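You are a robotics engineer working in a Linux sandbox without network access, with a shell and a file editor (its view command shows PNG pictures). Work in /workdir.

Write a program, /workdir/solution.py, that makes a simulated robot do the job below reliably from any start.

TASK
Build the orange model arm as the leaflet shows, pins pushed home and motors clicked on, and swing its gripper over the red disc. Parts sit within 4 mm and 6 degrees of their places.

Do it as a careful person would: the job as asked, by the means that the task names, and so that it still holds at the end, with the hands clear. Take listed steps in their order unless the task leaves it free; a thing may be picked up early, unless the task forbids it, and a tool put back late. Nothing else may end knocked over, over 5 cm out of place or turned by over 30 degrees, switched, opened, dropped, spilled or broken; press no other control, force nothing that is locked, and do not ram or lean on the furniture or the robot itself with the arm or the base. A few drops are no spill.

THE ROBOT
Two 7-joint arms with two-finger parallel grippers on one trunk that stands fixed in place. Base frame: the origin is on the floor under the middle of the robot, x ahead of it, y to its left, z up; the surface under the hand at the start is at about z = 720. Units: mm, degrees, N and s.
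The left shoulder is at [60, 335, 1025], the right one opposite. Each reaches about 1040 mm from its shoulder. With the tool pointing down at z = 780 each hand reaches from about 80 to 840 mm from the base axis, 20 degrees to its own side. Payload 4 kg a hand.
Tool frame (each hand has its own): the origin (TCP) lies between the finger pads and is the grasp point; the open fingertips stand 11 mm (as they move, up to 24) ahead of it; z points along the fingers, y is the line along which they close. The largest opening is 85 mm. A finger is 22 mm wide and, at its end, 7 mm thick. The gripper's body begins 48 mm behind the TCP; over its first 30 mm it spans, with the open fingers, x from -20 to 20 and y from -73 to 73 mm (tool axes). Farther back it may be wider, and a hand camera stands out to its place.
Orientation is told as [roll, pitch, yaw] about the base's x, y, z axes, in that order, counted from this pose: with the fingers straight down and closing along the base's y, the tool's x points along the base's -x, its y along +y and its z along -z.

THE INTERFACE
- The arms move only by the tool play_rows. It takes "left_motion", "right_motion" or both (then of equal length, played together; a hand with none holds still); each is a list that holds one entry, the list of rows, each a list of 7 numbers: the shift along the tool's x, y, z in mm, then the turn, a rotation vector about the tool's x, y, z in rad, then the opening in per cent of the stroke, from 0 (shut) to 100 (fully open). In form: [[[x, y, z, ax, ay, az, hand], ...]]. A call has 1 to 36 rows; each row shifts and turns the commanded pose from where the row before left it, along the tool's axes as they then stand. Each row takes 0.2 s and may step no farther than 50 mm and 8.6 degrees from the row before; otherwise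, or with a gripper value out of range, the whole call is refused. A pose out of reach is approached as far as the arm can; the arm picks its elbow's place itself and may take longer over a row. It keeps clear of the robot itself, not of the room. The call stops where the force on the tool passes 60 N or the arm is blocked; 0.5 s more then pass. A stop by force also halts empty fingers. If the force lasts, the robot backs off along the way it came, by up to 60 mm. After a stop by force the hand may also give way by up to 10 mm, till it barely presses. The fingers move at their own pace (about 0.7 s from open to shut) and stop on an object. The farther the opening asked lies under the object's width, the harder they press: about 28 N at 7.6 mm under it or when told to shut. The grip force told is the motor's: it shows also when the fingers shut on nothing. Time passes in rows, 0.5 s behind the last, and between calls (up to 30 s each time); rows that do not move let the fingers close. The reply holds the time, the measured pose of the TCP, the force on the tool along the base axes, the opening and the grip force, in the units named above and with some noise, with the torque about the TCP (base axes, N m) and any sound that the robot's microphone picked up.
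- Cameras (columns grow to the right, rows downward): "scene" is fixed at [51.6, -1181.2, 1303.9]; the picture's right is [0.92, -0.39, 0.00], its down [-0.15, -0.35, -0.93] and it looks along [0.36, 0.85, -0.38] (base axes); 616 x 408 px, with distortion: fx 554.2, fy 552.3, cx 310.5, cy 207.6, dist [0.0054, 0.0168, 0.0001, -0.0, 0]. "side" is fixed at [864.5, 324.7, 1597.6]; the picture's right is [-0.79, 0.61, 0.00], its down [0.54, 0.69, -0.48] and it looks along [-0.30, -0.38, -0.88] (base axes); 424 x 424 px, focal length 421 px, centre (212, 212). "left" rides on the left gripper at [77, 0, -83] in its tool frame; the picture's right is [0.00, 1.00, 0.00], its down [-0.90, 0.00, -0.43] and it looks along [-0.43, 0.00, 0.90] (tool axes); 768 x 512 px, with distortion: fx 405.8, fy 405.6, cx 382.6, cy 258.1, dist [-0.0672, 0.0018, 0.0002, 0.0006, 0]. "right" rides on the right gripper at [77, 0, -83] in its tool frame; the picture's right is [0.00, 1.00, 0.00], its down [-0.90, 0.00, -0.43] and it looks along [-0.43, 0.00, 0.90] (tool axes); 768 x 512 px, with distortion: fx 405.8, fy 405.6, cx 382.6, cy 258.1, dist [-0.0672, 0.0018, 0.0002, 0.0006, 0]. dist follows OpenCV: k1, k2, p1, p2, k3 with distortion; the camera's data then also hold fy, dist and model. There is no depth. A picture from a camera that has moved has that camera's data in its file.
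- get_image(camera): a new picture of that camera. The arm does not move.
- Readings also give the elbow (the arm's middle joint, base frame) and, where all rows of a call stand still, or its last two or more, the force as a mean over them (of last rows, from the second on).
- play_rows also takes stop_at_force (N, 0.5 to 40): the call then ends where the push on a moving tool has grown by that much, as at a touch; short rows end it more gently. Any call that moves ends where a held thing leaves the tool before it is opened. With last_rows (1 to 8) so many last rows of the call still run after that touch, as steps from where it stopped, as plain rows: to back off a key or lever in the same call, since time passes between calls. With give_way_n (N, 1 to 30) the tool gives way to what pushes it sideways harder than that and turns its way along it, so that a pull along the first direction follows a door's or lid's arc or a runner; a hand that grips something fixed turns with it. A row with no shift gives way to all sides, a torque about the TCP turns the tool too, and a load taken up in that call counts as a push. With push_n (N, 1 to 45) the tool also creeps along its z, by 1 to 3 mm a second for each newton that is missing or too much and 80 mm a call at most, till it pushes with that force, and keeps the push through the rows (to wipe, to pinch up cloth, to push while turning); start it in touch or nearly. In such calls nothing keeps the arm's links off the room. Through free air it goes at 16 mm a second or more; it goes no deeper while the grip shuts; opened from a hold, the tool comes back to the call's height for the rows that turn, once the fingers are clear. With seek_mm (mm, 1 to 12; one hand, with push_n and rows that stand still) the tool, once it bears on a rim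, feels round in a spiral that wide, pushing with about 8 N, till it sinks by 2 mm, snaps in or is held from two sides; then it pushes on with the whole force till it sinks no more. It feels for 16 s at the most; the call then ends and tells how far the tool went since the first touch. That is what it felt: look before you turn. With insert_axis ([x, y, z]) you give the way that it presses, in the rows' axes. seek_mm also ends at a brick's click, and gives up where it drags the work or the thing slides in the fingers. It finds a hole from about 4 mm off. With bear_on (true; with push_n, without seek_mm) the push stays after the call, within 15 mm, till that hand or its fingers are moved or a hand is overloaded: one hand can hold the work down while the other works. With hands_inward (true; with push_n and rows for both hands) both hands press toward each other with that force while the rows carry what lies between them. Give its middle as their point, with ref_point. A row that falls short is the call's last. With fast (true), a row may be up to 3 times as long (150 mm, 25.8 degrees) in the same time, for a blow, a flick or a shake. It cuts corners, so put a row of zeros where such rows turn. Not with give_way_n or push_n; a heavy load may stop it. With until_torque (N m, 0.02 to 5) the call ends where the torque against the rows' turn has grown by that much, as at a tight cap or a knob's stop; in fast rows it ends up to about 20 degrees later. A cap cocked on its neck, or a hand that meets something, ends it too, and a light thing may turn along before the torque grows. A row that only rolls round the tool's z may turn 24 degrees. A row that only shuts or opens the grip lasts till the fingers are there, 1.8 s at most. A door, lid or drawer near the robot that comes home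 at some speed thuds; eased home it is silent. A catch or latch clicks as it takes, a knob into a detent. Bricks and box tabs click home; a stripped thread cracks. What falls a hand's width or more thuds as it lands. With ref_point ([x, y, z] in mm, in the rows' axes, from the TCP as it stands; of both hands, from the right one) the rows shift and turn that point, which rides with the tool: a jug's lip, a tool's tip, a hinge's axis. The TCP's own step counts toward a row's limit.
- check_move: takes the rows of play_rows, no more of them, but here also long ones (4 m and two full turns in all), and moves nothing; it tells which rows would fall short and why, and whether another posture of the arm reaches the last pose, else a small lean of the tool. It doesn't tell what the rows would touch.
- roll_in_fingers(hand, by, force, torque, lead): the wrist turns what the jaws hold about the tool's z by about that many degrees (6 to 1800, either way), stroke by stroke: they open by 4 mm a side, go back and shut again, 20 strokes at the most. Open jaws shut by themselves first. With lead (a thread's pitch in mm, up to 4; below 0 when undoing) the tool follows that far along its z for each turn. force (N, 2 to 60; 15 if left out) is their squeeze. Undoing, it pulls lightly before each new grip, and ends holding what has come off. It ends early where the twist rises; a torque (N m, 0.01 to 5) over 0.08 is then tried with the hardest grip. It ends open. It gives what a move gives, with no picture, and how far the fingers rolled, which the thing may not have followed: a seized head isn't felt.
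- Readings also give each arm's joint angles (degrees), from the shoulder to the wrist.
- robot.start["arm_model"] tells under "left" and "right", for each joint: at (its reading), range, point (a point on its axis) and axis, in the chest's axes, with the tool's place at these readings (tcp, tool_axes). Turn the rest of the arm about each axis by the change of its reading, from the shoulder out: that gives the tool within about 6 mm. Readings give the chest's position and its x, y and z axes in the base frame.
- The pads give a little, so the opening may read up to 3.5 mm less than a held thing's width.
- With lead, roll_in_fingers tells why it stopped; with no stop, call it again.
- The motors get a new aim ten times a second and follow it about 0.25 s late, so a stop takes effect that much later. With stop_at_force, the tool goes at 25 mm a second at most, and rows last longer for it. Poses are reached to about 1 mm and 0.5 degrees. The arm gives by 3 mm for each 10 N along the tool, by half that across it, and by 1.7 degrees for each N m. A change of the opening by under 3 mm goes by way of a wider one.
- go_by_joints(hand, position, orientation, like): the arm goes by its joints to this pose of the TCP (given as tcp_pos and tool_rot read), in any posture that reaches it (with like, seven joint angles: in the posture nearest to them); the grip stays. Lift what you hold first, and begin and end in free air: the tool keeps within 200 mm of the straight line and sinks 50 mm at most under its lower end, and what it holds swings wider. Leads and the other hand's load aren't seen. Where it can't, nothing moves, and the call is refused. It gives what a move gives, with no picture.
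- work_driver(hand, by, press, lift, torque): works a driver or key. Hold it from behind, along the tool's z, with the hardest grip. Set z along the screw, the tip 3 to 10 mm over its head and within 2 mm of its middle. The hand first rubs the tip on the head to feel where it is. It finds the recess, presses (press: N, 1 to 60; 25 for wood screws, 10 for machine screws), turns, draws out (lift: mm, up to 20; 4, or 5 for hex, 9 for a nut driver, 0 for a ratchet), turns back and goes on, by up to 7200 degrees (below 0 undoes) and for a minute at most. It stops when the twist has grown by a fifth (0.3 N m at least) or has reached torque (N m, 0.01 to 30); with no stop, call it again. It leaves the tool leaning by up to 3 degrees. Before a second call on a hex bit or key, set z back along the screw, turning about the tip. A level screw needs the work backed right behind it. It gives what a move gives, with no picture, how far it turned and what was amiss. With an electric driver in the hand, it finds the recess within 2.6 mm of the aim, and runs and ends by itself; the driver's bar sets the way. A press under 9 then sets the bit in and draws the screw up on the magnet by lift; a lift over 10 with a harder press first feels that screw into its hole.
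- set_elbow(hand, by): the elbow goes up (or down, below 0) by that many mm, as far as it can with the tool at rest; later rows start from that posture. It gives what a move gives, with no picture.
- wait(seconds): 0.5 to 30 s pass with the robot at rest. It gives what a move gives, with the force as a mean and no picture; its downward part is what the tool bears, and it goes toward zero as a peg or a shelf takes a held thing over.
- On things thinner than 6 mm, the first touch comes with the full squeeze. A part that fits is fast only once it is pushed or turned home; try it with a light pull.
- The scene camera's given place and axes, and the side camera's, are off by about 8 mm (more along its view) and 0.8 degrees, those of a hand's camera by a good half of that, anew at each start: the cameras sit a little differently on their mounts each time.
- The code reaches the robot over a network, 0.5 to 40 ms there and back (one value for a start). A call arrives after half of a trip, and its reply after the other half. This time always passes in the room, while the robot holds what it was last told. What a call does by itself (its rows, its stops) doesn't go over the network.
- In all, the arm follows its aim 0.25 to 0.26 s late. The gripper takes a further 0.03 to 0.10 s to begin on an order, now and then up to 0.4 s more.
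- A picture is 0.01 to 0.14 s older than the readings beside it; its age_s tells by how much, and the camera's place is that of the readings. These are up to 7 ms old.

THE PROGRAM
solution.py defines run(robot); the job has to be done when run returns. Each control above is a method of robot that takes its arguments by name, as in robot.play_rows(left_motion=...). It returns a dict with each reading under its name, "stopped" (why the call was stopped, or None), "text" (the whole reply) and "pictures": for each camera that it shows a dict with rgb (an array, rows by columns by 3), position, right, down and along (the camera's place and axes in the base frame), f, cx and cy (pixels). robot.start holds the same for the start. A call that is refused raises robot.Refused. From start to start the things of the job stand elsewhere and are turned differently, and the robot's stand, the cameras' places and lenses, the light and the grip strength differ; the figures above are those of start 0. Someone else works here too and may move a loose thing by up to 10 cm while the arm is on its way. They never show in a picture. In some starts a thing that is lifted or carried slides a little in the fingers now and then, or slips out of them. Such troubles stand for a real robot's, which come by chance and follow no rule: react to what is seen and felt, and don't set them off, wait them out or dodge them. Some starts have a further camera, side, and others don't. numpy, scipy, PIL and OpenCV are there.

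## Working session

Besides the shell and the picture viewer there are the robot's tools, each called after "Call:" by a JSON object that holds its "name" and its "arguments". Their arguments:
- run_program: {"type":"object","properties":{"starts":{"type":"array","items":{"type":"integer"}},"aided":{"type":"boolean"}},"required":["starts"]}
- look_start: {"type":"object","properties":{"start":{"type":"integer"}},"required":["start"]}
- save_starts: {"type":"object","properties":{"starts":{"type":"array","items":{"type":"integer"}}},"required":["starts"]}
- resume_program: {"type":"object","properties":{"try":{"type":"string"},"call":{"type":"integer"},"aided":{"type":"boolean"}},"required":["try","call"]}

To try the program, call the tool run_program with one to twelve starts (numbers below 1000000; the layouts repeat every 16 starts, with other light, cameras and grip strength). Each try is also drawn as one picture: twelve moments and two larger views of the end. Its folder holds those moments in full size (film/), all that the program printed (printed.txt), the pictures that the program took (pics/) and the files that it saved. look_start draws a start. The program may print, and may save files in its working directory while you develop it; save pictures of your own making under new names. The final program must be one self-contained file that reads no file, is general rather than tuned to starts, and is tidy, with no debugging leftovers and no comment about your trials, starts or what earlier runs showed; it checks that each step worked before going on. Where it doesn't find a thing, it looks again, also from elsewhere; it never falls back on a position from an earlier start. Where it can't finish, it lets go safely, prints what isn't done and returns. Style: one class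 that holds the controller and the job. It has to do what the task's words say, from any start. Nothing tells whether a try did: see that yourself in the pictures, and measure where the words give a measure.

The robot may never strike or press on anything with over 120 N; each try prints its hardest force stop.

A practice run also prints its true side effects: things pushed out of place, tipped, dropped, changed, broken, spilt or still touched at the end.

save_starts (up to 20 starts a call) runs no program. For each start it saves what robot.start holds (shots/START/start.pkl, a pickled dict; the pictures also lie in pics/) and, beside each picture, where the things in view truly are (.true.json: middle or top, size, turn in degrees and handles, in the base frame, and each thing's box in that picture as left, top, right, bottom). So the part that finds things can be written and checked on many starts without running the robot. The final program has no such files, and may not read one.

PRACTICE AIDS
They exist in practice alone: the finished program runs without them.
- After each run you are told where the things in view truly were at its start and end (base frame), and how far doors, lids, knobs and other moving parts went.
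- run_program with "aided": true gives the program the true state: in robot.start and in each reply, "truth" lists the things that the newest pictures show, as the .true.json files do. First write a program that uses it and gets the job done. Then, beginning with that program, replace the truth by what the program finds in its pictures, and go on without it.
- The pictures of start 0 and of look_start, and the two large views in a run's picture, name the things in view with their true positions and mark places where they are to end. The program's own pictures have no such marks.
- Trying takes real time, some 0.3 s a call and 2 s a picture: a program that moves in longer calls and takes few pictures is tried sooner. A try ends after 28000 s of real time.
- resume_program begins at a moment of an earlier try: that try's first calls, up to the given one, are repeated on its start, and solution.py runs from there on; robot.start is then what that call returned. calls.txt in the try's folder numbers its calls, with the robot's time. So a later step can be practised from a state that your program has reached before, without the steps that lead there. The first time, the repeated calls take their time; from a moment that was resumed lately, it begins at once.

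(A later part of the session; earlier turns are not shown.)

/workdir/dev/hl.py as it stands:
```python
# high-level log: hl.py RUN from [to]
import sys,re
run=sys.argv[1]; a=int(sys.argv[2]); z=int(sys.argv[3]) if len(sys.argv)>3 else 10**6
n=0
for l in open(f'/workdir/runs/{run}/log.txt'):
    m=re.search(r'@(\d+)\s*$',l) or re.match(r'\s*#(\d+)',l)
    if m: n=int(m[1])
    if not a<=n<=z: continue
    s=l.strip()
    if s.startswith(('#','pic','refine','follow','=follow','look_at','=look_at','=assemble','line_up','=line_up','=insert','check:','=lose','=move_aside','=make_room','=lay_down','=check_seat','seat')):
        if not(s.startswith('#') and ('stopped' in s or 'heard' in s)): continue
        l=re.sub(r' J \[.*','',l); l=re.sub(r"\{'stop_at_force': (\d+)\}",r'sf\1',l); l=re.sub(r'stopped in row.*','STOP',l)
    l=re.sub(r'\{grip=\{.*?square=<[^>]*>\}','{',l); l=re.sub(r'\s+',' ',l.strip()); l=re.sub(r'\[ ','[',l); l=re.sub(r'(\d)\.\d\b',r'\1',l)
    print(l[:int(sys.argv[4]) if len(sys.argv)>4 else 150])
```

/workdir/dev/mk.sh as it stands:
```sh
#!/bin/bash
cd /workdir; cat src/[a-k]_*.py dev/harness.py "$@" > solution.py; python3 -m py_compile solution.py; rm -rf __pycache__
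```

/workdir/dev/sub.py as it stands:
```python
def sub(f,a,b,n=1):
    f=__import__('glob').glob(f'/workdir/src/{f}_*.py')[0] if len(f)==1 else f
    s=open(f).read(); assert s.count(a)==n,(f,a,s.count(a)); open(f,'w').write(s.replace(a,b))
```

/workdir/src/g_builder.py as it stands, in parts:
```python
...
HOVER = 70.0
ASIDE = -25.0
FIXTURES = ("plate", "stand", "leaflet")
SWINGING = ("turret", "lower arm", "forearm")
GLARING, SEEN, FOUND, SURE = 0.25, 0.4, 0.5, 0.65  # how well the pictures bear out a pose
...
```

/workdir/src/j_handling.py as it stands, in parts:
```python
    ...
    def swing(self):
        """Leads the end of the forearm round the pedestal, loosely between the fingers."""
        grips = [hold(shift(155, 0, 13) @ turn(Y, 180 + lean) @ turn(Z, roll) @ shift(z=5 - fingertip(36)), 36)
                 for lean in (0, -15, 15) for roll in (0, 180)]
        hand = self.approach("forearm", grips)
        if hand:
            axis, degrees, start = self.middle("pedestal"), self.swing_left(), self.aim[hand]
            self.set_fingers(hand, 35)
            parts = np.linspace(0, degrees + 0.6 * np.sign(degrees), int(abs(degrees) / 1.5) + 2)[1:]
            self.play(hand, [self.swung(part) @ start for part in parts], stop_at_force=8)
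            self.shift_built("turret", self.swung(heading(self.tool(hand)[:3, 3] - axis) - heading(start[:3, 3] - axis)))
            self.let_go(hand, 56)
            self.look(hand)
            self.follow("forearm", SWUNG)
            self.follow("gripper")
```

Call:
{"name": "run_program", "arguments": {"starts": [64,65,66,67,68,69,70,71,76,77,78,79]}}

```text
start 64: the program ran to its end; ended at 935 s after 622 calls; force stops 0; side effects: none; picture: runs/027_start64/film.png
truly, at the start (base frame, mm): disc post middle [402.0, -77.0, 754.0], turned -27.0 degrees; disc cradle middle [429.0, -250.0, 730.0], turned 20.0 degrees; model disc middle [586.0, -274.0, 729.0], turned -32.0 degrees; arm pedestal middle [382.0, 0.0, 743.0], turned -17.0 degrees; arm turret middle [437.0, 197.0, 748.0], turned -50.0 degrees; lower arm middle [829.0, 142.0, 734.0], turned 159.0 degrees; joint pin middle [666.0, 215.0, 740.0], turned -90.0 degrees; forearm middle [690.0, -289.0, 742.0], turned -104.0 degrees; joint pin middle [665.0, 145.0, 739.0], turned -90.0 degrees; model gripper middle [711.0, -93.0, 760.0], turned 111.0 degrees; cable conduit middle [476.0, -407.0, 743.0], turned -37.0 degrees; model motor middle [451.0, 17.0, 735.0], turned 142.0 degrees; model motor middle [507.0, -258.0, 735.0], turned -147.0 degrees; green plug middle [550.0, -518.0, 728.0], turned -90.0 degrees; green lead middle [443.0, -555.0, 723.0]; green plug middle [550.0, -592.0, 728.0], turned -90.0 degrees
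truly, at the end (base frame, mm): disc post middle [576.0, -134.0, 764.0], turned -8.0 degrees; disc cradle middle [576.0, -134.0, 800.0], turned 84.0 degrees; model disc middle [576.0, -135.0, 813.0], turned -57.0 degrees; arm pedestal middle [576.0, 10.0, 753.0], turned 2.0 degrees; arm turret middle [577.0, 19.0, 782.0], turned -94.0 degrees; lower arm middle [577.0, 13.0, 847.0], turned -92.0 degrees; joint pin middle [567.0, 7.0, 796.0], turned -94.0 degrees; forearm middle [577.0, -37.0, 907.0], turned -90.0 degrees; joint pin middle [567.0, 21.0, 897.0], turned -90.0 degrees; model gripper middle [577.0, -135.0, 889.0], turned -90.0 degrees; cable conduit middle [577.0, -58.0, 934.0], turned -90.0 degrees; model motor middle [578.0, 42.0, 793.0], turned -172.0 degrees; model motor middle [577.0, 20.0, 936.0], turned 165.0 degrees; green lead middle [443.0, -555.0, 723.0]; green plug middle [550.0, -518.0, 728.0], turned -90.0 degrees; green plug middle [550.0, -592.0, 728.0], turned -90.0 degrees
The disc slipped out of the fingers.
The arm is built, and its gripper hangs over the disc.
built 13 real 1467 robot 1079

start 65: the program ran to its end; ended at 813 s after 532 calls; force stops 0; side effects: none; picture: runs/027_start65/film.png
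truly, at the start (base frame, mm): disc post middle [700.0, -406.0, 754.0], turned 8.0 degrees; disc cradle middle [620.0, -450.0, 730.0], turned 62.0 degrees; model disc middle [740.0, -310.0, 729.0], turned -52.0 degrees; arm pedestal middle [488.0, -2.0, 743.0], turned 36.0 degrees; arm turret middle [799.0, -30.0, 748.0], turned 16.0 degrees; lower arm middle [862.0, 136.0, 734.0], turned 21.0 degrees; joint pin middle [766.0, 165.0, 740.0], turned -90.0 degrees; forearm middle [828.0, -333.0, 742.0], turned -93.0 degrees; joint pin middle [765.0, 95.0, 739.0], turned -90.0 degrees; model gripper middle [742.0, 221.0, 760.0], turned -154.0 degrees; cable conduit middle [527.0, -182.0, 743.0], turned -161.0 degrees; model motor middle [529.0, 129.0, 735.0], turned -153.0 degrees; model motor middle [606.0, 109.0, 735.0], turned -100.0 degrees; planet gear middle [656.0, 610.0, 736.0], turned -90.0 degrees; planet gear middle [746.0, 610.0, 736.0], turned -68.0 degrees
truly, at the end (base frame, mm): disc post middle [676.0, -185.0, 764.0], turned -113.0 degrees; disc cradle middle [677.0, -185.0, 800.0], turned 137.0 degrees; model disc middle [677.0, -184.0, 813.0], turned -170.0 degrees; arm pedestal middle [676.0, -40.0, 753.0], turned -41.0 degrees; arm turret middle [677.0, -32.0, 782.0], turned -94.0 degrees; lower arm middle [677.0, -37.0, 847.0], turned -92.0 degrees; joint pin middle [668.0, -44.0, 797.0], turned 87.0 degrees; forearm middle [677.0, -87.0, 907.0], turned -90.0 degrees; joint pin middle [668.0, -30.0, 897.0], turned -90.0 degrees; model gripper middle [676.0, -186.0, 889.0], turned -90.0 degrees; cable conduit middle [676.0, -109.0, 934.0], turned -90.0 degrees; model motor middle [679.0, -8.0, 793.0], turned -155.0 degrees; model motor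 middle [677.0, -30.0, 936.0], turned -59.0 degrees; green lead middle [543.0, -605.0, 723.0]; green plug middle [650.0, -568.0, 728.0], turned -90.0 degrees; planet gear middle [656.0, 610.0, 736.0], turned -90.0 degrees
The arm is built, and its gripper hangs over the disc.
built 13 real 1317 robot 950

start 66: the program ran to its end; ended at 776 s after 504 calls; force stops 0; side effects: none; picture: runs/027_start66/film.png
truly, at the start (base frame, mm): disc post middle [469.0, -101.0, 754.0], turned 162.0 degrees; disc cradle middle [389.0, -406.0, 730.0], turned 103.0 degrees; model disc middle [501.0, -508.0, 729.0], turned -94.0 degrees; arm pedestal middle [469.0, 31.0, 743.0], turned 79.0 degrees; arm turret middle [469.0, 150.0, 748.0], turned -31.0 degrees; lower arm middle [624.0, 188.0, 734.0], turned 70.0 degrees; joint pin middle [666.0, 115.0, 740.0], turned -90.0 degrees; forearm middle [692.0, -451.0, 742.0], turned 6.0 degrees; joint pin middle [665.0, 45.0, 739.0], turned -90.0 degrees; model gripper middle [383.0, 122.0, 760.0], turned -4.0 degrees; cable conduit middle [409.0, -149.0, 743.0], turned 179.0 degrees; model motor middle [424.0, -40.0, 735.0], turned 94.0 degrees; model motor middle [603.0, 128.0, 735.0], turned 15.0 degrees; model arm leaflet middle [864.0, -155.0, 853.0], turned -79.0 degrees
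truly, at the end (base frame, mm): disc post middle [576.0, -234.0, 764.0], turned -5.0 degrees; disc cradle middle [576.0, -234.0, 800.0], turned -18.0 degrees; model disc middle [576.0, -234.0, 813.0], turned -94.0 degrees; arm pedestal middle [576.0, -90.0, 753.0], turned 156.0 degrees; arm turret middle [577.0, -81.0, 782.0], turned -94.0 degrees; lower arm middle [577.0, -87.0, 847.0], turned 88.0 degrees; joint pin middle [567.0, -94.0, 797.0], turned -75.0 degrees; forearm middle [577.0, -137.0, 907.0], turned -90.0 degrees; joint pin middle [568.0, -80.0, 898.0], turned -90.0 degrees; model gripper middle [577.0, -235.0, 888.0], turned 90.0 degrees; cable conduit middle [576.0, -158.0, 934.0], turned -90.0 degrees; model motor middle [579.0, -58.0, 793.0], turned 159.0 degrees; model motor middle [577.0, -80.0, 936.0], turned -39.0 degrees; planet gear middle [556.0, 560.0, 736.0], turned -90.0 degrees; green lead middle [443.0, -655.0, 723.0]; green plug middle [550.0, -618.0, 728.0], turned -90.0 degrees
The arm is built, and its gripper hangs over the disc.
built 13 real 1305 robot 908

start 67: the program ran to its end; ended at 989 s after 605 calls; force stops 0; side effects: none; picture: runs/027_start67/film.png
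truly, at the start (base frame, mm): disc post middle [584.0, -266.0, 754.0], turned -67.0 degrees; disc cradle middle [567.0, -177.0, 730.0], turned -33.0 degrees; model disc middle [471.0, -104.0, 729.0], turned -122.0 degrees; arm pedestal middle [392.0, 156.0, 743.0], turned 0.0 degrees; arm turret middle [415.0, 352.0, 748.0], turned -6.0 degrees; lower arm middle [470.0, 75.0, 734.0], turned -177.0 degrees; joint pin middle [666.0, 315.0, 740.0], turned -90.0 degrees; forearm middle [683.0, 59.0, 742.0], turned 98.0 degrees; joint pin middle [665.0, 245.0, 739.0], turned -90.0 degrees; model gripper middle [500.0, 165.0, 760.0], turned -60.0 degrees; cable conduit middle [595.0, -338.0, 743.0], turned -35.0 degrees; model motor middle [481.0, 241.0, 735.0], turned 46.0 degrees; model motor middle [478.0, -181.0, 735.0], turned -168.0 degrees; green plug middle [550.0, -418.0, 728.0], turned -90.0 degrees; model arm leaflet middle [848.0, 6.0, 853.0], turned -88.0 degrees; green lead middle [443.0, -455.0, 723.0]
truly, at the end (base frame, mm): disc post middle [576.0, -35.0, 764.0], turned 150.0 degrees; disc cradle middle [576.0, -35.0, 800.0], turned -169.0 degrees; model disc middle [576.0, -36.0, 813.0], turned -137.0 degrees; arm pedestal middle [576.0, 110.0, 753.0], turned -86.0 degrees; arm turret middle [577.0, 118.0, 782.0], turned -93.0 degrees; lower arm middle [576.0, 113.0, 847.0], turned -91.0 degrees; joint pin middle [567.0, 107.0, 797.0], turned -91.0 degrees; forearm middle [577.0, 63.0, 907.0], turned -90.0 degrees; joint pin middle [568.0, 119.0, 897.0], turned -89.0 degrees; model gripper middle [577.0, -35.0, 889.0], turned 90.0 degrees; cable conduit middle [577.0, 41.0, 934.0], turned 90.0 degrees; model motor middle [578.0, 142.0, 793.0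], turned -92.0 degrees; model motor middle [577.0, 120.0, 936.0], turned 43.0 degrees; green lead middle [443.0, -455.0, 723.0]; yellow lead middle [443.0, -590.0, 723.0]; green plug middle [550.0, -492.0, 728.0], turned -90.0 degrees
The gripper slipped out of the fingers.
The arm is built, and its gripper hangs over the disc.
built 13 real 1499 robot 1114

start 68: the program ran to its end; ended at 724 s after 480 calls; force stops 0; side effects: none; picture: runs/027_start68/film.png
truly, at the start (base frame, mm): disc post middle [707.0, -39.0, 754.0], turned -15.0 degrees; disc cradle middle [463.0, -346.0, 730.0], turned -86.0 degrees; model disc middle [425.0, -214.0, 729.0], turned 166.0 degrees; arm pedestal middle [389.0, 210.0, 743.0], turned -95.0 degrees; arm turret middle [489.0, 151.0, 748.0], turned -12.0 degrees; lower arm middle [490.0, -34.0, 734.0], turned 3.0 degrees; joint pin middle [666.0, 215.0, 740.0], turned -90.0 degrees; forearm middle [692.0, -196.0, 742.0], turned -117.0 degrees; joint pin middle [665.0, 145.0, 739.0], turned -90.0 degrees; model gripper middle [712.0, 52.0, 760.0], turned -11.0 degrees; cable conduit middle [403.0, -62.0, 743.0], turned 49.0 degrees; model motor middle [427.0, 27.0, 735.0], turned 79.0 degrees; model motor middle [556.0, -232.0, 735.0], turned -30.0 degrees; green plug middle [550.0, -518.0, 728.0], turned -90.0 degrees; green lead middle [443.0, -555.0, 723.0]
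truly, at the end (base frame, mm): disc post middle [576.0, -135.0, 764.0], turned -87.0 degrees; disc cradle middle [576.0, -135.0, 800.0], turned 138.0 degrees; model disc middle [576.0, -135.0, 813.0], turned -91.0 degrees; arm pedestal middle [576.0, 10.0, 753.0], turned -33.0 degrees; arm turret middle [576.0, 18.0, 782.0], turned -94.0 degrees; lower arm middle [576.0, 12.0, 847.0], turned 88.0 degrees; joint pin middle [567.0, 5.0, 797.0], turned -94.0 degrees; forearm middle [576.0, -38.0, 907.0], turned -91.0 degrees; joint pin middle [567.0, 19.0, 898.0], turned -90.0 degrees; model gripper middle [575.0, -136.0, 889.0], turned -91.0 degrees; cable conduit middle [575.0, -60.0, 934.0], turned 90.0 degrees; model motor middle [578.0, 41.0, 793.0], turned 94.0 degrees; model motor middle [576.0, 19.0, 936.0], turned 145.0 degrees; green lead middle [443.0, -555.0, 723.0]; green plug middle [550.0, -518.0, 728.0], turned -90.0 degrees; green plug middle [550.0, -592.0, 728.0], turned -90.0 degrees
The arm is built, and its gripper hangs over the disc.
built 13 real 1163 robot 861

start 69: the program ran to its end; ended at 738 s after 486 calls; force stops 0; side effects: none; picture: runs/027_start69/film.png
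truly, at the start (base frame, mm): disc post middle [513.0, -90.0, 754.0], turned 50.0 degrees; disc cradle middle [756.0, -154.0, 730.0], turned 8.0 degrees; model disc middle [488.0, -312.0, 729.0], turned 111.0 degrees; arm pedestal middle [516.0, 114.0, 743.0], turned 54.0 degrees; arm turret middle [495.0, -8.0, 748.0], turned 11.0 degrees; lower arm middle [774.0, -9.0, 734.0], turned -142.0 degrees; joint pin middle [716.0, 215.0, 740.0], turned -90.0 degrees; forearm middle [679.0, -335.0, 742.0], turned 76.0 degrees; joint pin middle [715.0, 145.0, 739.0], turned -90.0 degrees; model gripper middle [492.0, 189.0, 760.0], turned -21.0 degrees; cable conduit middle [597.0, -281.0, 743.0], turned 79.0 degrees; model motor middle [510.0, 298.0, 735.0], turned 20.0 degrees; model motor middle [490.0, -244.0, 735.0], turned 163.0 degrees
truly, at the end (base frame, mm): disc post middle [626.0, -135.0, 764.0], turned -71.0 degrees; disc cradle middle [626.0, -136.0, 800.0], turned 70.0 degrees; model disc middle [626.0, -136.0, 813.0], turned 109.0 degrees; arm pedestal middle [626.0, 10.0, 753.0], turned -42.0 degrees; arm turret middle [627.0, 18.0, 782.0], turned -93.0 degrees; lower arm middle [627.0, 13.0, 847.0], turned 88.0 degrees; joint pin middle [618.0, 7.0, 797.0], turned -97.0 degrees; forearm middle [627.0, -37.0, 907.0], turned -90.0 degrees; joint pin middle [618.0, 20.0, 897.0], turned -89.0 degrees; model gripper middle [627.0, -135.0, 889.0], turned -90.0 degrees; cable conduit middle [627.0, -59.0, 934.0], turned 90.0 degrees; model motor middle [629.0, 42.0, 793.0], turned 87.0 degrees; model motor middle [627.0, 20.0, 936.0], turned -29.0 degrees; green lead middle [493.0, -555.0, 723.0]; green plug middle [600.0, -518.0, 728.0], turned -90.0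 degrees; green plug middle [600.0, -592.0, 728.0], turned -90.0 degrees
The arm is built, and its gripper hangs over the disc.
built 13 real 1137 robot 845

start 70: the program ran to its end; ended at 792 s after 510 calls; force stops 0; side effects: none; picture: runs/027_start70/film.png
truly, at the start (base frame, mm): disc post middle [428.0, -20.0, 754.0], turned -83.0 degrees; disc cradle middle [452.0, -190.0, 730.0], turned -41.0 degrees; model disc middle [531.0, -346.0, 729.0], turned -24.0 degrees; arm pedestal middle [756.0, 61.0, 743.0], turned -60.0 degrees; arm turret middle [497.0, 230.0, 748.0], turned 98.0 degrees; lower arm middle [497.0, 48.0, 734.0], turned -109.0 degrees; joint pin middle [715.0, 265.0, 740.0], turned -90.0 degrees; forearm middle [749.0, -187.0, 742.0], turned -79.0 degrees; joint pin middle [715.0, 195.0, 739.0], turned -90.0 degrees; model gripper middle [558.0, 333.0, 760.0], turned 33.0 degrees; cable conduit middle [650.0, -356.0, 743.0], turned 62.0 degrees; model motor middle [454.0, 17.0, 735.0], turned -2.0 degrees; model motor middle [454.0, -87.0, 735.0], turned -78.0 degrees; planet gear middle [606.0, 710.0, 736.0], turned -90.0 degrees
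truly, at the end (base frame, mm): disc post middle [626.0, -84.0, 764.0], turned -112.0 degrees; disc cradle middle [626.0, -84.0, 800.0], turned 160.0 degrees; model disc middle [627.0, -84.0, 813.0], turned 153.0 degrees; arm pedestal middle [626.0, 60.0, 753.0], turned -91.0 degrees; arm turret middle [627.0, 68.0, 782.0], turned -94.0 degrees; lower arm middle [627.0, 63.0, 847.0], turned 88.0 degrees; joint pin middle [617.0, 57.0, 797.0], turned -92.0 degrees; forearm middle [626.0, 13.0, 907.0], turned -90.0 degrees; joint pin middle [618.0, 70.0, 897.0], turned -90.0 degrees; model gripper middle [626.0, -86.0, 889.0], turned -90.0 degrees; cable conduit middle [626.0, -9.0, 934.0], turned 90.0 degrees; model motor middle [629.0, 92.0, 793.0], turned 22.0 degrees; model motor middle [627.0, 70.0, 936.0], turned 86.0 degrees; green lead middle [493.0, -505.0, 723.0]; yellow lead middle [493.0, -640.0, 723.0]; green plug middle [600.0, -542.0, 728.0], turned -90.0 degrees
The arm is built, and its gripper hangs over the disc.
built 13 real 1218 robot 914

start 71: the program ran to its end; ended at 811 s after 530 calls; force stops 0; side effects: none; picture: runs/027_start71/film.png
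truly, at the start (base frame, mm): disc post middle [636.0, -260.0, 754.0], turned -152.0 degrees; disc cradle middle [603.0, -377.0, 730.0], turned 47.0 degrees; model disc middle [501.0, -333.0, 729.0], turned 95.0 degrees; arm pedestal middle [416.0, 77.0, 743.0], turned 103.0 degrees; arm turret middle [456.0, 291.0, 748.0], turned -177.0 degrees; lower arm middle [765.0, 213.0, 734.0], turned 44.0 degrees; joint pin middle [666.0, 215.0, 740.0], turned -90.0 degrees; forearm middle [724.0, -231.0, 742.0], turned -104.0 degrees; joint pin middle [665.0, 145.0, 739.0], turned -90.0 degrees; model gripper middle [552.0, 306.0, 760.0], turned 151.0 degrees; cable conduit middle [414.0, -81.0, 743.0], turned 1.0 degrees; model motor middle [729.0, 31.0, 735.0], turned -92.0 degrees; model motor middle [685.0, 38.0, 735.0], turned 1.0 degrees; green plug middle [550.0, -518.0, 728.0], turned -90.0 degrees; model arm leaflet middle [892.0, -105.0, 853.0], turned -88.0 degrees; green lead middle [443.0, -555.0, 723.0]
truly, at the end (base frame, mm): disc post middle [576.0, -135.0, 764.0], turned 94.0 degrees; disc cradle middle [575.0, -135.0, 800.0], turned -118.0 degrees; model disc middle [576.0, -135.0, 813.0], turned -41.0 degrees; arm pedestal middle [576.0, 10.0, 753.0], turned -95.0 degrees; arm turret middle [577.0, 18.0, 782.0], turned -95.0 degrees; lower arm middle [577.0, 13.0, 847.0], turned -93.0 degrees; joint pin middle [567.0, 7.0, 796.0], turned -94.0 degrees; forearm middle [576.0, -37.0, 907.0], turned -91.0 degrees; joint pin middle [568.0, 20.0, 897.0], turned -91.0 degrees; model gripper middle [575.0, -135.0, 889.0], turned -91.0 degrees; cable conduit middle [576.0, -59.0, 934.0], turned 89.0 degrees; model motor middle [579.0, 42.0, 793.0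], turned -147.0 degrees; model motor middle [577.0, 20.0, 936.0], turned -172.0 degrees; green lead middle [443.0, -555.0, 723.0]; green plug middle [550.0, -518.0, 728.0], turned -90.0 degrees; green plug middle [550.0, -592.0, 728.0], turned -90.0 degrees
The arm is built, and its gripper hangs over the disc.
built 13 real 1270 robot 935

start 76: the program ran to its end; ended at 847 s after 553 calls; force stops 0; side effects: none; picture: runs/027_start76/film.png
truly, at the start (base frame, mm): disc post middle [761.0, -360.0, 754.0], turned 30.0 degrees; disc cradle middle [555.0, -343.0, 730.0], turned 65.0 degrees; model disc middle [674.0, -424.0, 729.0], turned -32.0 degrees; arm pedestal middle [501.0, -36.0, 743.0], turned -64.0 degrees; arm turret middle [464.0, 247.0, 748.0], turned -163.0 degrees; lower arm middle [800.0, 34.0, 734.0], turned -11.0 degrees; joint pin middle [716.0, 215.0, 740.0], turned -90.0 degrees; forearm middle [750.0, -158.0, 742.0], turned -125.0 degrees; joint pin middle [715.0, 145.0, 739.0], turned -90.0 degrees; model gripper middle [583.0, 310.0, 760.0], turned 156.0 degrees; cable conduit middle [454.0, 95.0, 743.0], turned -130.0 degrees; model motor middle [429.0, -81.0, 735.0], turned -12.0 degrees; model motor middle [508.0, -167.0, 735.0], turned 93.0 degrees
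truly, at the end (base frame, mm): disc post middle [626.0, -135.0, 764.0], turned -91.0 degrees; disc cradle middle [625.0, -135.0, 800.0], turned -30.0 degrees; model disc middle [625.0, -135.0, 813.0], turned 175.0 degrees; arm pedestal middle [626.0, 10.0, 753.0], turned 59.0 degrees; arm turret middle [627.0, 18.0, 782.0], turned -94.0 degrees; lower arm middle [627.0, 13.0, 847.0], turned 88.0 degrees; joint pin middle [618.0, 7.0, 797.0], turned -97.0 degrees; forearm middle [627.0, -37.0, 907.0], turned -90.0 degrees; joint pin middle [618.0, 20.0, 897.0], turned -91.0 degrees; model gripper middle [627.0, -135.0, 889.0], turned 90.0 degrees; cable conduit middle [627.0, -59.0, 934.0], turned -90.0 degrees; model motor middle [629.0, 42.0, 793.0], turned 164.0 degrees; model motor middle [627.0, 20.0, 936.0], turned -141.0 degrees; green lead middle [493.0, -555.0, 723.0]; green plug middle [600.0, -518.0, 728.0], turned -90.0 degrees; green plug middle [600.0, -592.0, 728.0], turned -90.0 degrees
The arm is built, and its gripper hangs over the disc.
built 13 real 1340 robot 965

start 77: the program ran to its end; ended at 734 s after 488 calls; force stops 0; side effects: none; picture: runs/027_start77/film.png
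truly, at the start (base frame, mm): disc post middle [436.0, 29.0, 754.0], turned -60.0 degrees; disc cradle middle [518.0, -332.0, 730.0], turned 136.0 degrees; model disc middle [418.0, -378.0, 729.0], turned 123.0 degrees; arm pedestal middle [458.0, 261.0, 743.0], turned -126.0 degrees; arm turret middle [848.0, 237.0, 748.0], turned 139.0 degrees; lower arm middle [600.0, 188.0, 738.0], turned 110.0 degrees; joint pin middle [716.0, 215.0, 740.0], turned -90.0 degrees; forearm middle [721.0, -257.0, 742.0], turned -92.0 degrees; joint pin middle [715.0, 145.0, 739.0], turned -90.0 degrees; model gripper middle [476.0, -49.0, 760.0], turned -97.0 degrees; cable conduit middle [607.0, 84.0, 743.0], turned -175.0 degrees; model motor middle [741.0, -82.0, 735.0], turned -142.0 degrees; model motor middle [551.0, -227.0, 735.0], turned -29.0 degrees
truly, at the end (base frame, mm): disc post middle [626.0, -135.0, 764.0], turned -73.0 degrees; disc cradle middle [626.0, -135.0, 800.0], turned 58.0 degrees; model disc middle [627.0, -135.0, 813.0], turned -48.0 degrees; arm pedestal middle [626.0, 10.0, 753.0], turned 138.0 degrees; arm turret middle [627.0, 19.0, 782.0], turned -93.0 degrees; lower arm middle [627.0, 13.0, 847.0], turned -91.0 degrees; joint pin middle [617.0, 6.0, 797.0], turned -94.0 degrees; forearm middle [627.0, -37.0, 907.0], turned -90.0 degrees; joint pin middle [618.0, 19.0, 898.0], turned -89.0 degrees; model gripper middle [628.0, -135.0, 889.0], turned 91.0 degrees; cable conduit middle [628.0, -59.0, 934.0], turned -90.0 degrees; model motor middle [628.0, 42.0, 793.0], turned -127.0 degrees; model motor middle [627.0, 20.0, 936.0], turned -44.0 degrees; green lead middle [493.0, -555.0, 723.0]; green plug middle [600.0, -518.0, 728.0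], turned -90.0 degrees; green plug middle [600.0, -592.0, 728.0], turned -90.0 degrees
The arm is built, and its gripper hangs over the disc.
built 13 real 1222 robot 890

start 78: the program ran to its end; ended at 928 s after 603 calls; force stops 0; side effects: none; picture: runs/027_start78/film.png
truly, at the start (base frame, mm): disc post middle [619.0, -202.0, 754.0], turned 72.0 degrees; disc cradle middle [625.0, -386.0, 730.0], turned -179.0 degrees; model disc middle [549.0, -302.0, 729.0], turned -117.0 degrees; arm pedestal middle [443.0, 85.0, 743.0], turned 163.0 degrees; arm turret middle [470.0, 279.0, 748.0], turned 85.0 degrees; lower arm middle [838.0, 311.0, 734.0], turned -98.0 degrees; joint pin middle [715.0, 265.0, 740.0], turned -90.0 degrees; forearm middle [778.0, -249.0, 742.0], turned 63.0 degrees; joint pin middle [715.0, 195.0, 739.0], turned -90.0 degrees; model gripper middle [742.0, -5.0, 760.0], turned -7.0 degrees; cable conduit middle [486.0, -41.0, 743.0], turned -179.0 degrees; model motor middle [518.0, 185.0, 735.0], turned -22.0 degrees; model motor middle [451.0, -280.0, 735.0], turned 109.0 degrees; green plug middle [600.0, -468.0, 728.0], turned -90.0 degrees; green lead middle [493.0, -505.0, 723.0]; green plug middle [600.0, -542.0, 728.0], turned -90.0 degrees
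truly, at the end (base frame, mm): disc post middle [626.0, -85.0, 764.0], turned -50.0 degrees; disc cradle middle [627.0, -85.0, 800.0], turned -81.0 degrees; model disc middle [627.0, -85.0, 813.0], turned -67.0 degrees; arm pedestal middle [626.0, 60.0, 753.0], turned -49.0 degrees; arm turret middle [627.0, 68.0, 782.0], turned -93.0 degrees; lower arm middle [627.0, 63.0, 847.0], turned 89.0 degrees; joint pin middle [617.0, 56.0, 796.0], turned -93.0 degrees; forearm middle [627.0, 13.0, 907.0], turned -89.0 degrees; joint pin middle [618.0, 70.0, 898.0], turned -91.0 degrees; model gripper middle [628.0, -86.0, 889.0], turned 91.0 degrees; cable conduit middle [627.0, -9.0, 934.0], turned -89.0 degrees; model motor middle [628.0, 92.0, 793.0], turned 65.0 degrees; model motor middle [627.0, 70.0, 936.0], turned -115.0 degrees; green lead middle [493.0, -505.0, 723.0]; yellow lead middle [493.0, -640.0, 723.0]; green plug middle [600.0, -542.0, 728.0], turned -90.0 degrees
The arm is built, and its gripper hangs over the disc.
built 13 real 1408 robot 1043

start 79: the program ran to its end; ended at 905 s after 595 calls; force stops 0; side effects: none; picture: runs/027_start79/film.png
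truly, at the start (base frame, mm): disc post middle [502.0, -312.0, 754.0], turned 161.0 degrees; disc cradle middle [633.0, -427.0, 730.0], turned 105.0 degrees; model disc middle [502.0, -383.0, 729.0], turned -110.0 degrees; arm pedestal middle [811.0, 191.0, 743.0], turned -167.0 degrees; arm turret middle [474.0, 138.0, 748.0], turned -73.0 degrees; lower arm middle [572.0, 11.0, 745.0], turned 127.0 degrees; joint pin middle [666.0, 165.0, 740.0], turned -90.0 degrees; forearm middle [705.0, -263.0, 742.0], turned -74.0 degrees; joint pin middle [665.0, 95.0, 739.0], turned -90.0 degrees; model gripper middle [461.0, -61.0, 760.0], turned -89.0 degrees; cable conduit middle [420.0, -275.0, 743.0], turned 46.0 degrees; model motor middle [688.0, -23.0, 735.0], turned -2.0 degrees; model motor middle [442.0, 246.0, 735.0], turned 56.0 degrees; planet gear middle [556.0, 610.0, 736.0], turned -90.0 degrees; crank middle [745.0, 560.0, 745.0], turned 0.0 degrees; planet gear middle [646.0, 610.0, 736.0], turned -68.0 degrees
truly, at the end (base frame, mm): disc post middle [576.0, -184.0, 764.0], turned -88.0 degrees; disc cradle middle [576.0, -184.0, 800.0], turned -105.0 degrees; model disc middle [576.0, -184.0, 813.0], turned 176.0 degrees; arm pedestal middle [576.0, -40.0, 753.0], turned 110.0 degrees; arm turret middle [577.0, -32.0, 782.0], turned -94.0 degrees; lower arm middle [576.0, -37.0, 847.0], turned -92.0 degrees; joint pin middle [566.0, -44.0, 796.0], turned -93.0 degrees; forearm middle [576.0, -87.0, 907.0], turned -90.0 degrees; joint pin middle [567.0, -30.0, 897.0], turned -90.0 degrees; model gripper middle [576.0, -186.0, 889.0], turned -90.0 degrees; cable conduit middle [576.0, -109.0, 934.0], turned -90.0 degrees; model motor middle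 [578.0, -8.0, 793.0], turned 76.0 degrees; model motor middle [576.0, -30.0, 936.0], turned -167.0 degrees; green lead middle [443.0, -605.0, 723.0]; green plug middle [550.0, -568.0, 728.0], turned -90.0 degrees; green plug middle [550.0, -642.0, 728.0], turned -90.0 degrees
The cradle slipped out of the fingers.
The arm is built, and its gripper hangs over the disc.
built 13 real 1396 robot 1043
```

View /workdir/runs/027_start67/film.png

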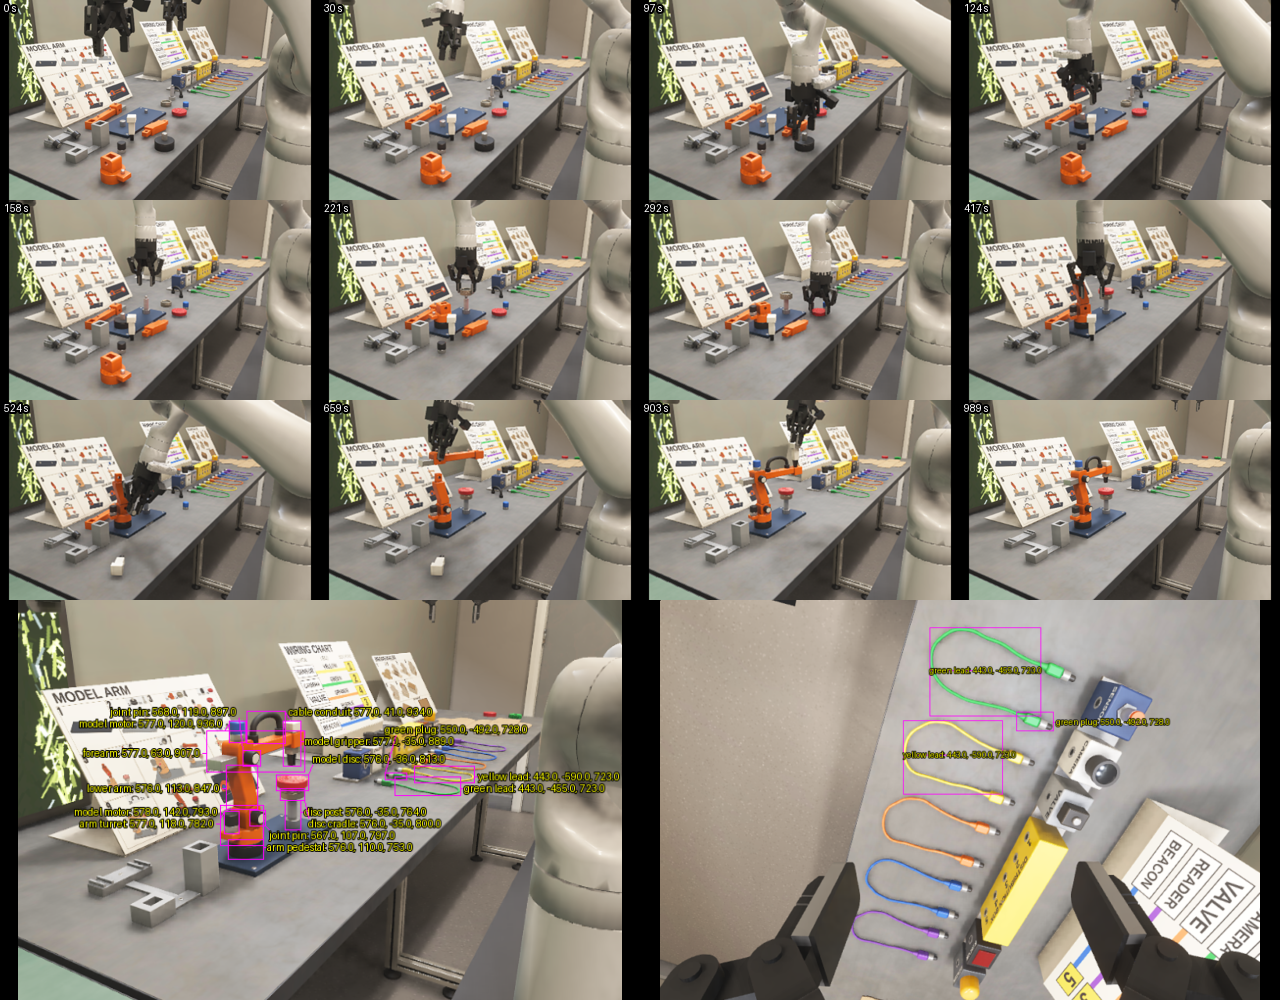

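```bash
cd /workdir; for s in 64 65 66 67 68 69 70 71 76 77 78 79; do f=runs/027_start$s/log.txt; echo "$s: lose $(grep -c ' lose(' $f) lay $(grep -c ' lay_down(' $f) aside $(grep -c ' move_aside(' $f) rake $(grep -c ' rake(' $f) press $(grep -c ' press(' $f) pass $(grep -c ' pass_over(' $f) push_in $(grep -c ' push_in(' $f) joints $(grep -c "'position'" $f) thud $(grep -c thud $f) seek $(grep -c seek_mm $f) | $(grep ' lose(' $f | sed 's/ *lose( //; s/ ) / /' | tr '\n' ',')"; done
```

```text
64: lose 1 lay 0 aside 0 rake 0 press 0 pass 2 push_in 14 joints 0 thud 1 seek 0 | disc @253,
65: lose 0 lay 0 aside 0 rake 0 press 0 pass 3 push_in 13 joints 0 thud 0 seek 1 | 
66: lose 0 lay 0 aside 0 rake 0 press 0 pass 2 push_in 13 joints 0 thud 0 seek 1 | 
67: lose 0 lay 1 aside 1 rake 0 press 0 pass 2 push_in 14 joints 0 thud 0 seek 0 | 
68: lose 0 lay 0 aside 0 rake 0 press 0 pass 1 push_in 13 joints 0 thud 0 seek 0 | 
69: lose 0 lay 0 aside 0 rake 0 press 0 pass 2 push_in 13 joints 1 thud 0 seek 0 | 
70: lose 0 lay 0 aside 0 rake 0 press 0 pass 1 push_in 13 joints 1 thud 0 seek 0 | 
71: lose 1 lay 0 aside 0 rake 0 press 0 pass 2 push_in 13 joints 0 thud 0 seek 0 | pedestal @44,
76: lose 1 lay 1 aside 0 rake 0 press 0 pass 1 push_in 13 joints 0 thud 0 seek 1 | turret @117,
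77: lose 0 lay 1 aside 0 rake 0 press 0 pass 1 push_in 13 joints 0 thud 0 seek 0 | 
78: lose 0 lay 2 aside 0 rake 0 press 0 pass 1 push_in 16 joints 0 thud 0 seek 0 | 
79: lose 2 lay 1 aside 1 rake 0 press 1 pass 0 push_in 14 joints 0 thud 0 seek 1 | lower arm @59,pedestal @75,
```

```bash
cd /workdir && for s in 69 70; do grep -n -B7 -A2 "'position'" runs/027_start$s/log.txt | sed 's/check: .*fall short/check/' | cut -c1-330; echo; done
```

```text
475-    plan_passing( shoulder pin right ) = None cpu 0.5
476-  plan( shoulder pin <[603.7  17.7 797. ] [ -89.7   -0.4 -115. ]> ) = {hand=left pick={grip={pose=<[ 19.3   0.  -12.2] [  0. -75.   0.]> width=22 cost=0.50 spares=[20 13 7] square=<[ 19.3   0.  -12.2] [  0. -75.   0.]>} pose=<[689.7 215.1 749.2] [-178.7  -38.5   -3.6]> opening=35 hover=70.00 cost=5.33 twin=<[0. 0. 0.] [  0. 
477-  take( left shoulder pin {grip={pose=<[ 19.3   0.  -12.2] [  0. -75.   0.]> width=22 cost=0.50 spares=[20 13 7] square=<[ 19.3   0.  -12.2] [  0. -75.   0.]>} pose=<[689.7 215.1 749.2] [-178.7  -38.5   -3.6]> opening=35 hover=70.00 cost=5.33 twin=<[0. 0. 0.] [  0.   0. -90.]>} ) @250
478-     check: row 13, 14, 15, 16, 17, 18, 19 (row 13: joint 6, 7 at its end (1 is at the shoulder); short by 18.0 mm and 7.0 degrees; another posture of the arm reaches the last pose)
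479-     check: row 16, 17, 18, 19, 20, 21, 22 (row 16: joint 6, 7 at its end (1 is at the shoulder); short by 27.0 mm and 11.0 degrees; another posture of the arm reaches the last pose)
480-     check: row 16, 17, 18, 19, 20, 21, 22, 23 (row 16: joint 6, 7 at its end (1 is at the shoulder); short by 34.0 mm and 14.0 degrees; another posture of the arm reaches the last pose)
481-     #255 402s/2.5 r 19  [635.2, -616.4, 1153.4] [-9.2, -31.9, 11.5] F [0.4, -0.1, -0.2] w 48.0 0.1 J [ -64   37  -67   63 -147  -65   17]
482:     #256 416s/7.1 r 0 {'position': [440.0, -520.0, 1110.3], 'orientation': [0.0, 0.0, -70.0], 'like': [-58.73, 19.51, -48.48, 77.11, 14.48, 89.69, 121.86]} [440.5, -519.8, 1110.2] [0.1, 0.1, -70.1] F [-0.5, -0.4, 0.0] w 48.0 0.0 J [-58  21 -47  76  15  90 122]
483-     #259 416s/0.7 r 2  [439.7, -520.2, 1110.0] [0.1, 0.1, -70.1] F [0.0, -0.3, 0.6] w 48.0 0.1 J [-58  21 -47  76  15  90 123]
484-     #261 418s/0.9 l 2  [440.6, 520.5, 1110.9] [-0.1, 0.0, 70.0] F [0.09, -0.02, -0.22] w 34.7 0.0 J [-42  17 -22  76   6  88 131]

3-   pic v000r
4-  find_fixture( plate [v000l v000r] [620.   0. 720.] 480 ) @0
5-  =find_fixture [v000l v000r] cpu 1.5
6-  find_fixture( leaflet [] [880.   -7.7 820. ] 540 ) @0
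7-    look_at( [880.   -7.7 820. ] 540 [] ) @0
8-       #2 14s/2.6 l 12  [440.6, 519.6, 1109.7] [-0.1, 0.1, 69.7] F [0.1, 0.5, -0.1] w 85.5 0.0 J [  20   47  109   78  -48  112 -175]
9-       #4 14s/1.1 l 2  [440.5, 519.5, 1109.8] [-0.1, 0.2, 69.7] F [0.0, 0.0, 0.0] w 85.5 0.0 J [  20   47  109   78  -48  112 -175]
10:       #5 30s/8.7 l 0 {'position': [440.0, 520.0, 1110.0], 'orientation': [0.0, 0.0, 70.0], 'like': [-59.45, 19.3, -49.03, 77.52, 14.45, 89.57, 121.95]} [440.6, 519.9, 1110.0] [0.0, 0.1, 70.1] F [0.4, 0.3, -0.4] w 85.5 0.0 J [-57  21 -46  75  15  90 123]
11-       #8 32s/1.4 r 7  [608.5, -80.0, 1149.6] [-0.2, -19.5, 14.8] F [-0.5, 0.5, 0.0] w 85.0 0.0 J [ 12  30 -29  55  21  81 159]
12-       pic v009r
```

```bash
cd /workdir && python3 dev/hl.py 027_start78 0 700 130 | grep -v 'recognise\|^plan\|^=take\|^take\|^assemble\|STOP\|check_seat' | head -70; echo; python3 dev/hl.py 027_start79 40 130 150 | head -50
```

```text
tour( ) @0
find_fixture( plate [v000l v000r] [620. 0. 720.] 480 ) @0
=find_fixture [v000l v000r] cpu 1
find_fixture( leaflet [] [880. -9 820. ] 540 ) @0
=find_fixture [v006r] cpu 3
=tour [[v000l v000r v006r v010r v013r v038l] [v017r v020r v023r v029l v032l v035l]] cpu 33
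survey( [v000l v000r v006r v010r v013r v038l] [v017r v020r v023r v029l v032l v035l] ) @41
=survey None cpu 139
insert( pedestal left { pose=<[625 58 759] [-179 -0 -135. ]> opening=78 hover=70.00 cost=0.32 twin=<[0. 0. 0.] [0. 0. 135.]>} ) @5
push_in( pedestal left <[625 58 758] [-179 0 -135. ]> [0. -0. -1.] ) @59
=push_in 0.27 cpu 0
insert( post right { pose=<[625 -85 787] [-179 -0 60. ]> opening=38 hover=70.00 cost=0.23 twin=<[0. 0. 0.] [0. 0. -30.]>} ) @79
push_in( post right <[626 -84 788] [-179 -0 60. ]> [0. -0. -1.] ) @85
=push_in -1.00 cpu 0
insert( turret left { pose=<[623 55 808] [179 -0 -114]> opening=52 hover=70.00 cost=0.35 twin=<[0. 0. 0.] [0. 0. 0.]>} ) @105
push_in( turret left <[624 54 808] [179 0 -114]> [0. -0. -1.] ) @111
=push_in -0.01 cpu 0
insert( cradle right { pose=<[627 -84 816] [-179 -0 -14]> opening=65.60 hover=70.00 cost=0.24 twin=<[0. 0. 0.] [0. 0. -105.]>} ) @
push_in( cradle right <[628 -85 816] [-179 0 -14]> [-0. -0. -1.] ) @136
=push_in 0.00 cpu 0
insert( black motor left { pose=<[640. 89 812] [-179 0. -115]> opening=44 hover=70.00 cost=0.82 twin=<[0. 0. 0.] [0. 0. 180.]>} ) 
push_in( black motor left <[640 89 812] [-179 0. -115]> [0. 0. -1.] ) @164
#165 273s/1 l 3 sf6 [640, 89, 812] [-0, 0, 64] F [-1, 1, 2] w 24 41 heard: snap
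=push_in -0.24 cpu 0
insert( disc right { pose=<[628. -87 829] [180. 1 -74]> opening=78 hover=70.00 cost=1.10 twin=<[0. 0. 0.] [0. 0. -165.]>} ) @182
push_in( disc right <[627 -88 828] [-179 2 -74]> [-0. 0. -1.] ) @189
=push_in 0.53 cpu 0
pass_over( left {hand=left pick={ cost=0} taken={pose=<[3 0. -35] [0. -15. 180.]> width=27.60 cost=0.00 spares=[20 13 7] square=<[
=pass_over True cpu 1
insert( lower arm right { pose=<[628. 65 883] [-179 15 -116]> opening=47.60 hover=70.00 cost=0.71 twin=<[0. 0. 0.] [180. 0. 180.]>
push_in( lower arm right <[629 66 884] [179 14 -117. ]> [-0. -0. -1.] ) @243
=push_in 0.28 cpu 0
lay_down( left ) @263
insert( shoulder pin left { pose=<[585 68 814] [164 13 150]> opening=42 hover=70.00 cost=1.83 twin=<[0. 0. 0.] [0. 0. 105.]>} ) @2
push_in( shoulder pin left <[587 70 817] [165 8 150]> [0 -0 -0. ] ) @291
=push_in 20.11 cpu 0
insert( shoulder pin left { pose=<[587 70 817] [165 8 150]> opening=42 hover=70.00 cost=1.10 twin=<[0. 0. 0.] [0. 0. 105.]>} ) @29
insert( shoulder pin left { pose=<[591 65 816] [165 1 155]> opening=42 hover=70.00 cost=3.57 twin=<[0. 0. 0.] [0. 0. 105.]>} ) @30
push_in( shoulder pin left <[592 65 814] [165 1 155]> [0 -0 -0. ] ) @320
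=push_in 22.76 cpu 0
lay_down( left ) @325
insert( shoulder pin left { pose=<[589 71 814] [-179 17 156]> opening=42 hover=70.00 cost=2.13 twin=<[0. 0. 0.] [0. 0. 90.]>} ) @3
insert( shoulder pin left { pose=<[591. 64 816. ] [165 2 156]> opening=42 hover=70.00 cost=3.21 twin=<[0. 0. 0.] [0. 0. 105.]>} ) 
push_in( shoulder pin left <[591 64 815] [166 3 156]> [0 -0 -0. ] ) @367
=push_in -0.54 cpu 0
lean( turret left [0 -0 -0. ] ) @368
=lean -0.12 cpu 0
squeeze( shoulder pin ) @373
approach( shoulder pin [{pose=<[0. 8 -1. ] [90. 0. 0.]> width=74 cost=0 spares=[0] square=<[0. 8 -1. ] [90. 0. 0.]>} {pose=<[0. 12
=approach right cpu 3
=squeeze None cpu 7
insert( forearm right { pose=<[616 36 915] [-179 -1 67]> opening=44.40 hover=70.00 cost=1.55 twin=<[0. 0. 0.] [0. 0. 0.]>} ) @404
push_in( forearm right <[617 37 916] [-179 -0 68]> [0. 0. -1.] ) @420
=push_in -0.52 cpu 0
insert( blue motor right { pose=<[629 67. 958] [-179 -20 83. ]> opening=44 hover=70.00 cost=1.20 twin=<[0. 0. 0.] [0. 0. 15.]>} ) 
push_in( blue motor right <[629 65 956] [-179 -16 83]> [-0. -0. -1.] ) @444
#445 698s/2 r 3 sf6 [629, 64, 958] [-0, 16, -96] F [-0, -0, 3] w 24 41 heard: snap
=push_in 1.38 cpu 0
insert( elbow pin left { pose=<[599 83 918] [-179 -0 -21]> opening=42 hover=70.00 cost=2.30 twin=<[0. 0. 0.] [0. 0. -90.]>} ) @462
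push_in( elbow pin left <[600 83 918] [-179 0 -22]> [0 -0 0. ] ) @470
=push_in -0.84 cpu 0
lean( forearm left [0 -0 0. ] ) @474
=lean 0.14 cpu 0
squeeze( elbow pin ) @479
approach( elbow pin [{pose=<[0. 8 -1. ] [90. 0. 0.]> width=74 cost=0 spares=[0] square=<[0. 8 -1. ] [90. 0. 0.]>} {pose=<[0. 12 -1
=approach right cpu 1
=squeeze None cpu 4
insert( conduit right { pose=<[600 0. 963] [-180. 0 -112]> opening=30.80 hover=70.00 cost=0.55 twin=<[0. 0. 0.] [0. 0. 180.]>} ) @
push_in( conduit right <[600 0 963] [-180. -0 -112]> [-0. -0. -1.] ) @517
=push_in 7.53 cpu 0

=take True cpu 0
lay_down( left ) @51
lose( lower arm ) @59
assemble( pedestal ) @59
find( lower arm ) @59
recognise( lower arm [v065r] ) = {pose=<[577 -396 737] [180. 76 -84]> score=0.73 share=1.00} cpu 3
recognise( lower arm [v065r v068r] ) = {pose=<[577 -397 736] [-178. 77 -82]> score=0.84 share=1.41} cpu 5
=find None cpu 10
assemble( pedestal ) @68
plan( pedestal <[575 -39 730] [0. 0. -89]> ) = {hand=left pick={ pose=<[808 193 747] [-180. -15. -29]> opening=78 hover=70.00 cost=0.18 twin=<[0. 0. 0
take( left pedestal { pose=<[808 193 747] [-180. -15. -29]> opening=78 hover=70.00 cost=0.18 twin=<[0. 0. 0.] [0. 0. 150.]>} ) @68
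lose( pedestal ) @75
=take False cpu 0
assemble( pedestal ) @75
find( pedestal ) @75
recognise( pedestal [v079l] ) = {pose=<[898 162 720] [0. 0. 12]> score=0.70 share=1.00} cpu 0
recognise( pedestal [v079l v082l] ) = {pose=<[899 161 720] [0. -0. 8]> score=0.73 share=1.41} cpu 1
=find None cpu 4
assemble( pedestal ) @82
plan( pedestal <[575 -39 730] [0. 0. -89]> ) = {hand=left pick={ pose=<[891 162 745] [-180. -30. -6]> opening=78 hover=70.00 cost=0.74 twin=<[0. 0. 0.
take( left pedestal { pose=<[891 162 745] [-180. -30. -6]> opening=78 hover=70.00 cost=0.74 twin=<[0. 0. 0.] [0. 0. 165.]>} ) @82
=take True cpu 0
insert( pedestal left { pose=<[575 -33 757] [179 -29 -89]> opening=78 hover=70.00 cost=2.67 twin=<[0. 0. 0.] [0. 0. 180.]>} ) @94
push_in( pedestal left <[575 -32 755] [-179 -28 -90. ]> [0. 0. -1.] ) @100
=push_in 0.86 cpu 0
check_seat( pedestal ) @105
assemble( post ) @105
plan( post <[576 -184 730] [0. 0. -89]> ) = {hand=right pick={ pose=<[501 -311 777] [180. 0. 175]> opening=38 hover=70.00 cost=0.00 twin=<[0. 0. 0.] [
take( right post { pose=<[501 -311 777] [180. 0. 175]> opening=38 hover=70.00 cost=0.00 twin=<[0. 0. 0.] [0. 0. 0.]>} ) @105
=take True cpu 0
insert( post right { pose=<[576. -185. 787] [179 -0 -74]> opening=38 hover=70.00 cost=0.00 twin=<[0. 0. 0.] [0. 0. -165.]>} ) @119
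push_in( post right <[576 -186 788] [179 0 -74]> [0. 0. -1.] ) @126
#127 221s/1 r 5 sf6 [577, -186, 799] [0, 0, 104] F [-0, -0, 0] w 17 25 STOP
=push_in 0.10 cpu 0
```

```bash
cd /workdir && python3 - <<'E'
exec(open('dev/sub.py').read())
sub('j','''        """Leads the end of the forearm round the pedestal, loosely between the fingers."""''',
'''        """Leads the end of the forearm round, loosely between the fingers: a little too far and back, to centre the joints."""''')
sub('j','''            parts = np.linspace(0, degrees + 0.6 * np.sign(degrees), int(abs(degrees) / 1.5) + 2)[1:]
''','''            beyond, end = degrees + np.sign(degrees) * np.array((JOINT_PLAY + 0.6, -0.6))
            parts = np.r_[np.linspace(0, beyond, int(abs(beyond) / 1.5) + 2)[1:], np.linspace(beyond, end, 6)]
''')
sub('g','''ASIDE = -25.0
''','''ASIDE = -25.0
JOINT_PLAY = 3.6  # degrees by which the forearm swings before the turret goes along
''')
E
bash dev/mk.sh dev/x6.py
```

```text
(no output)
```

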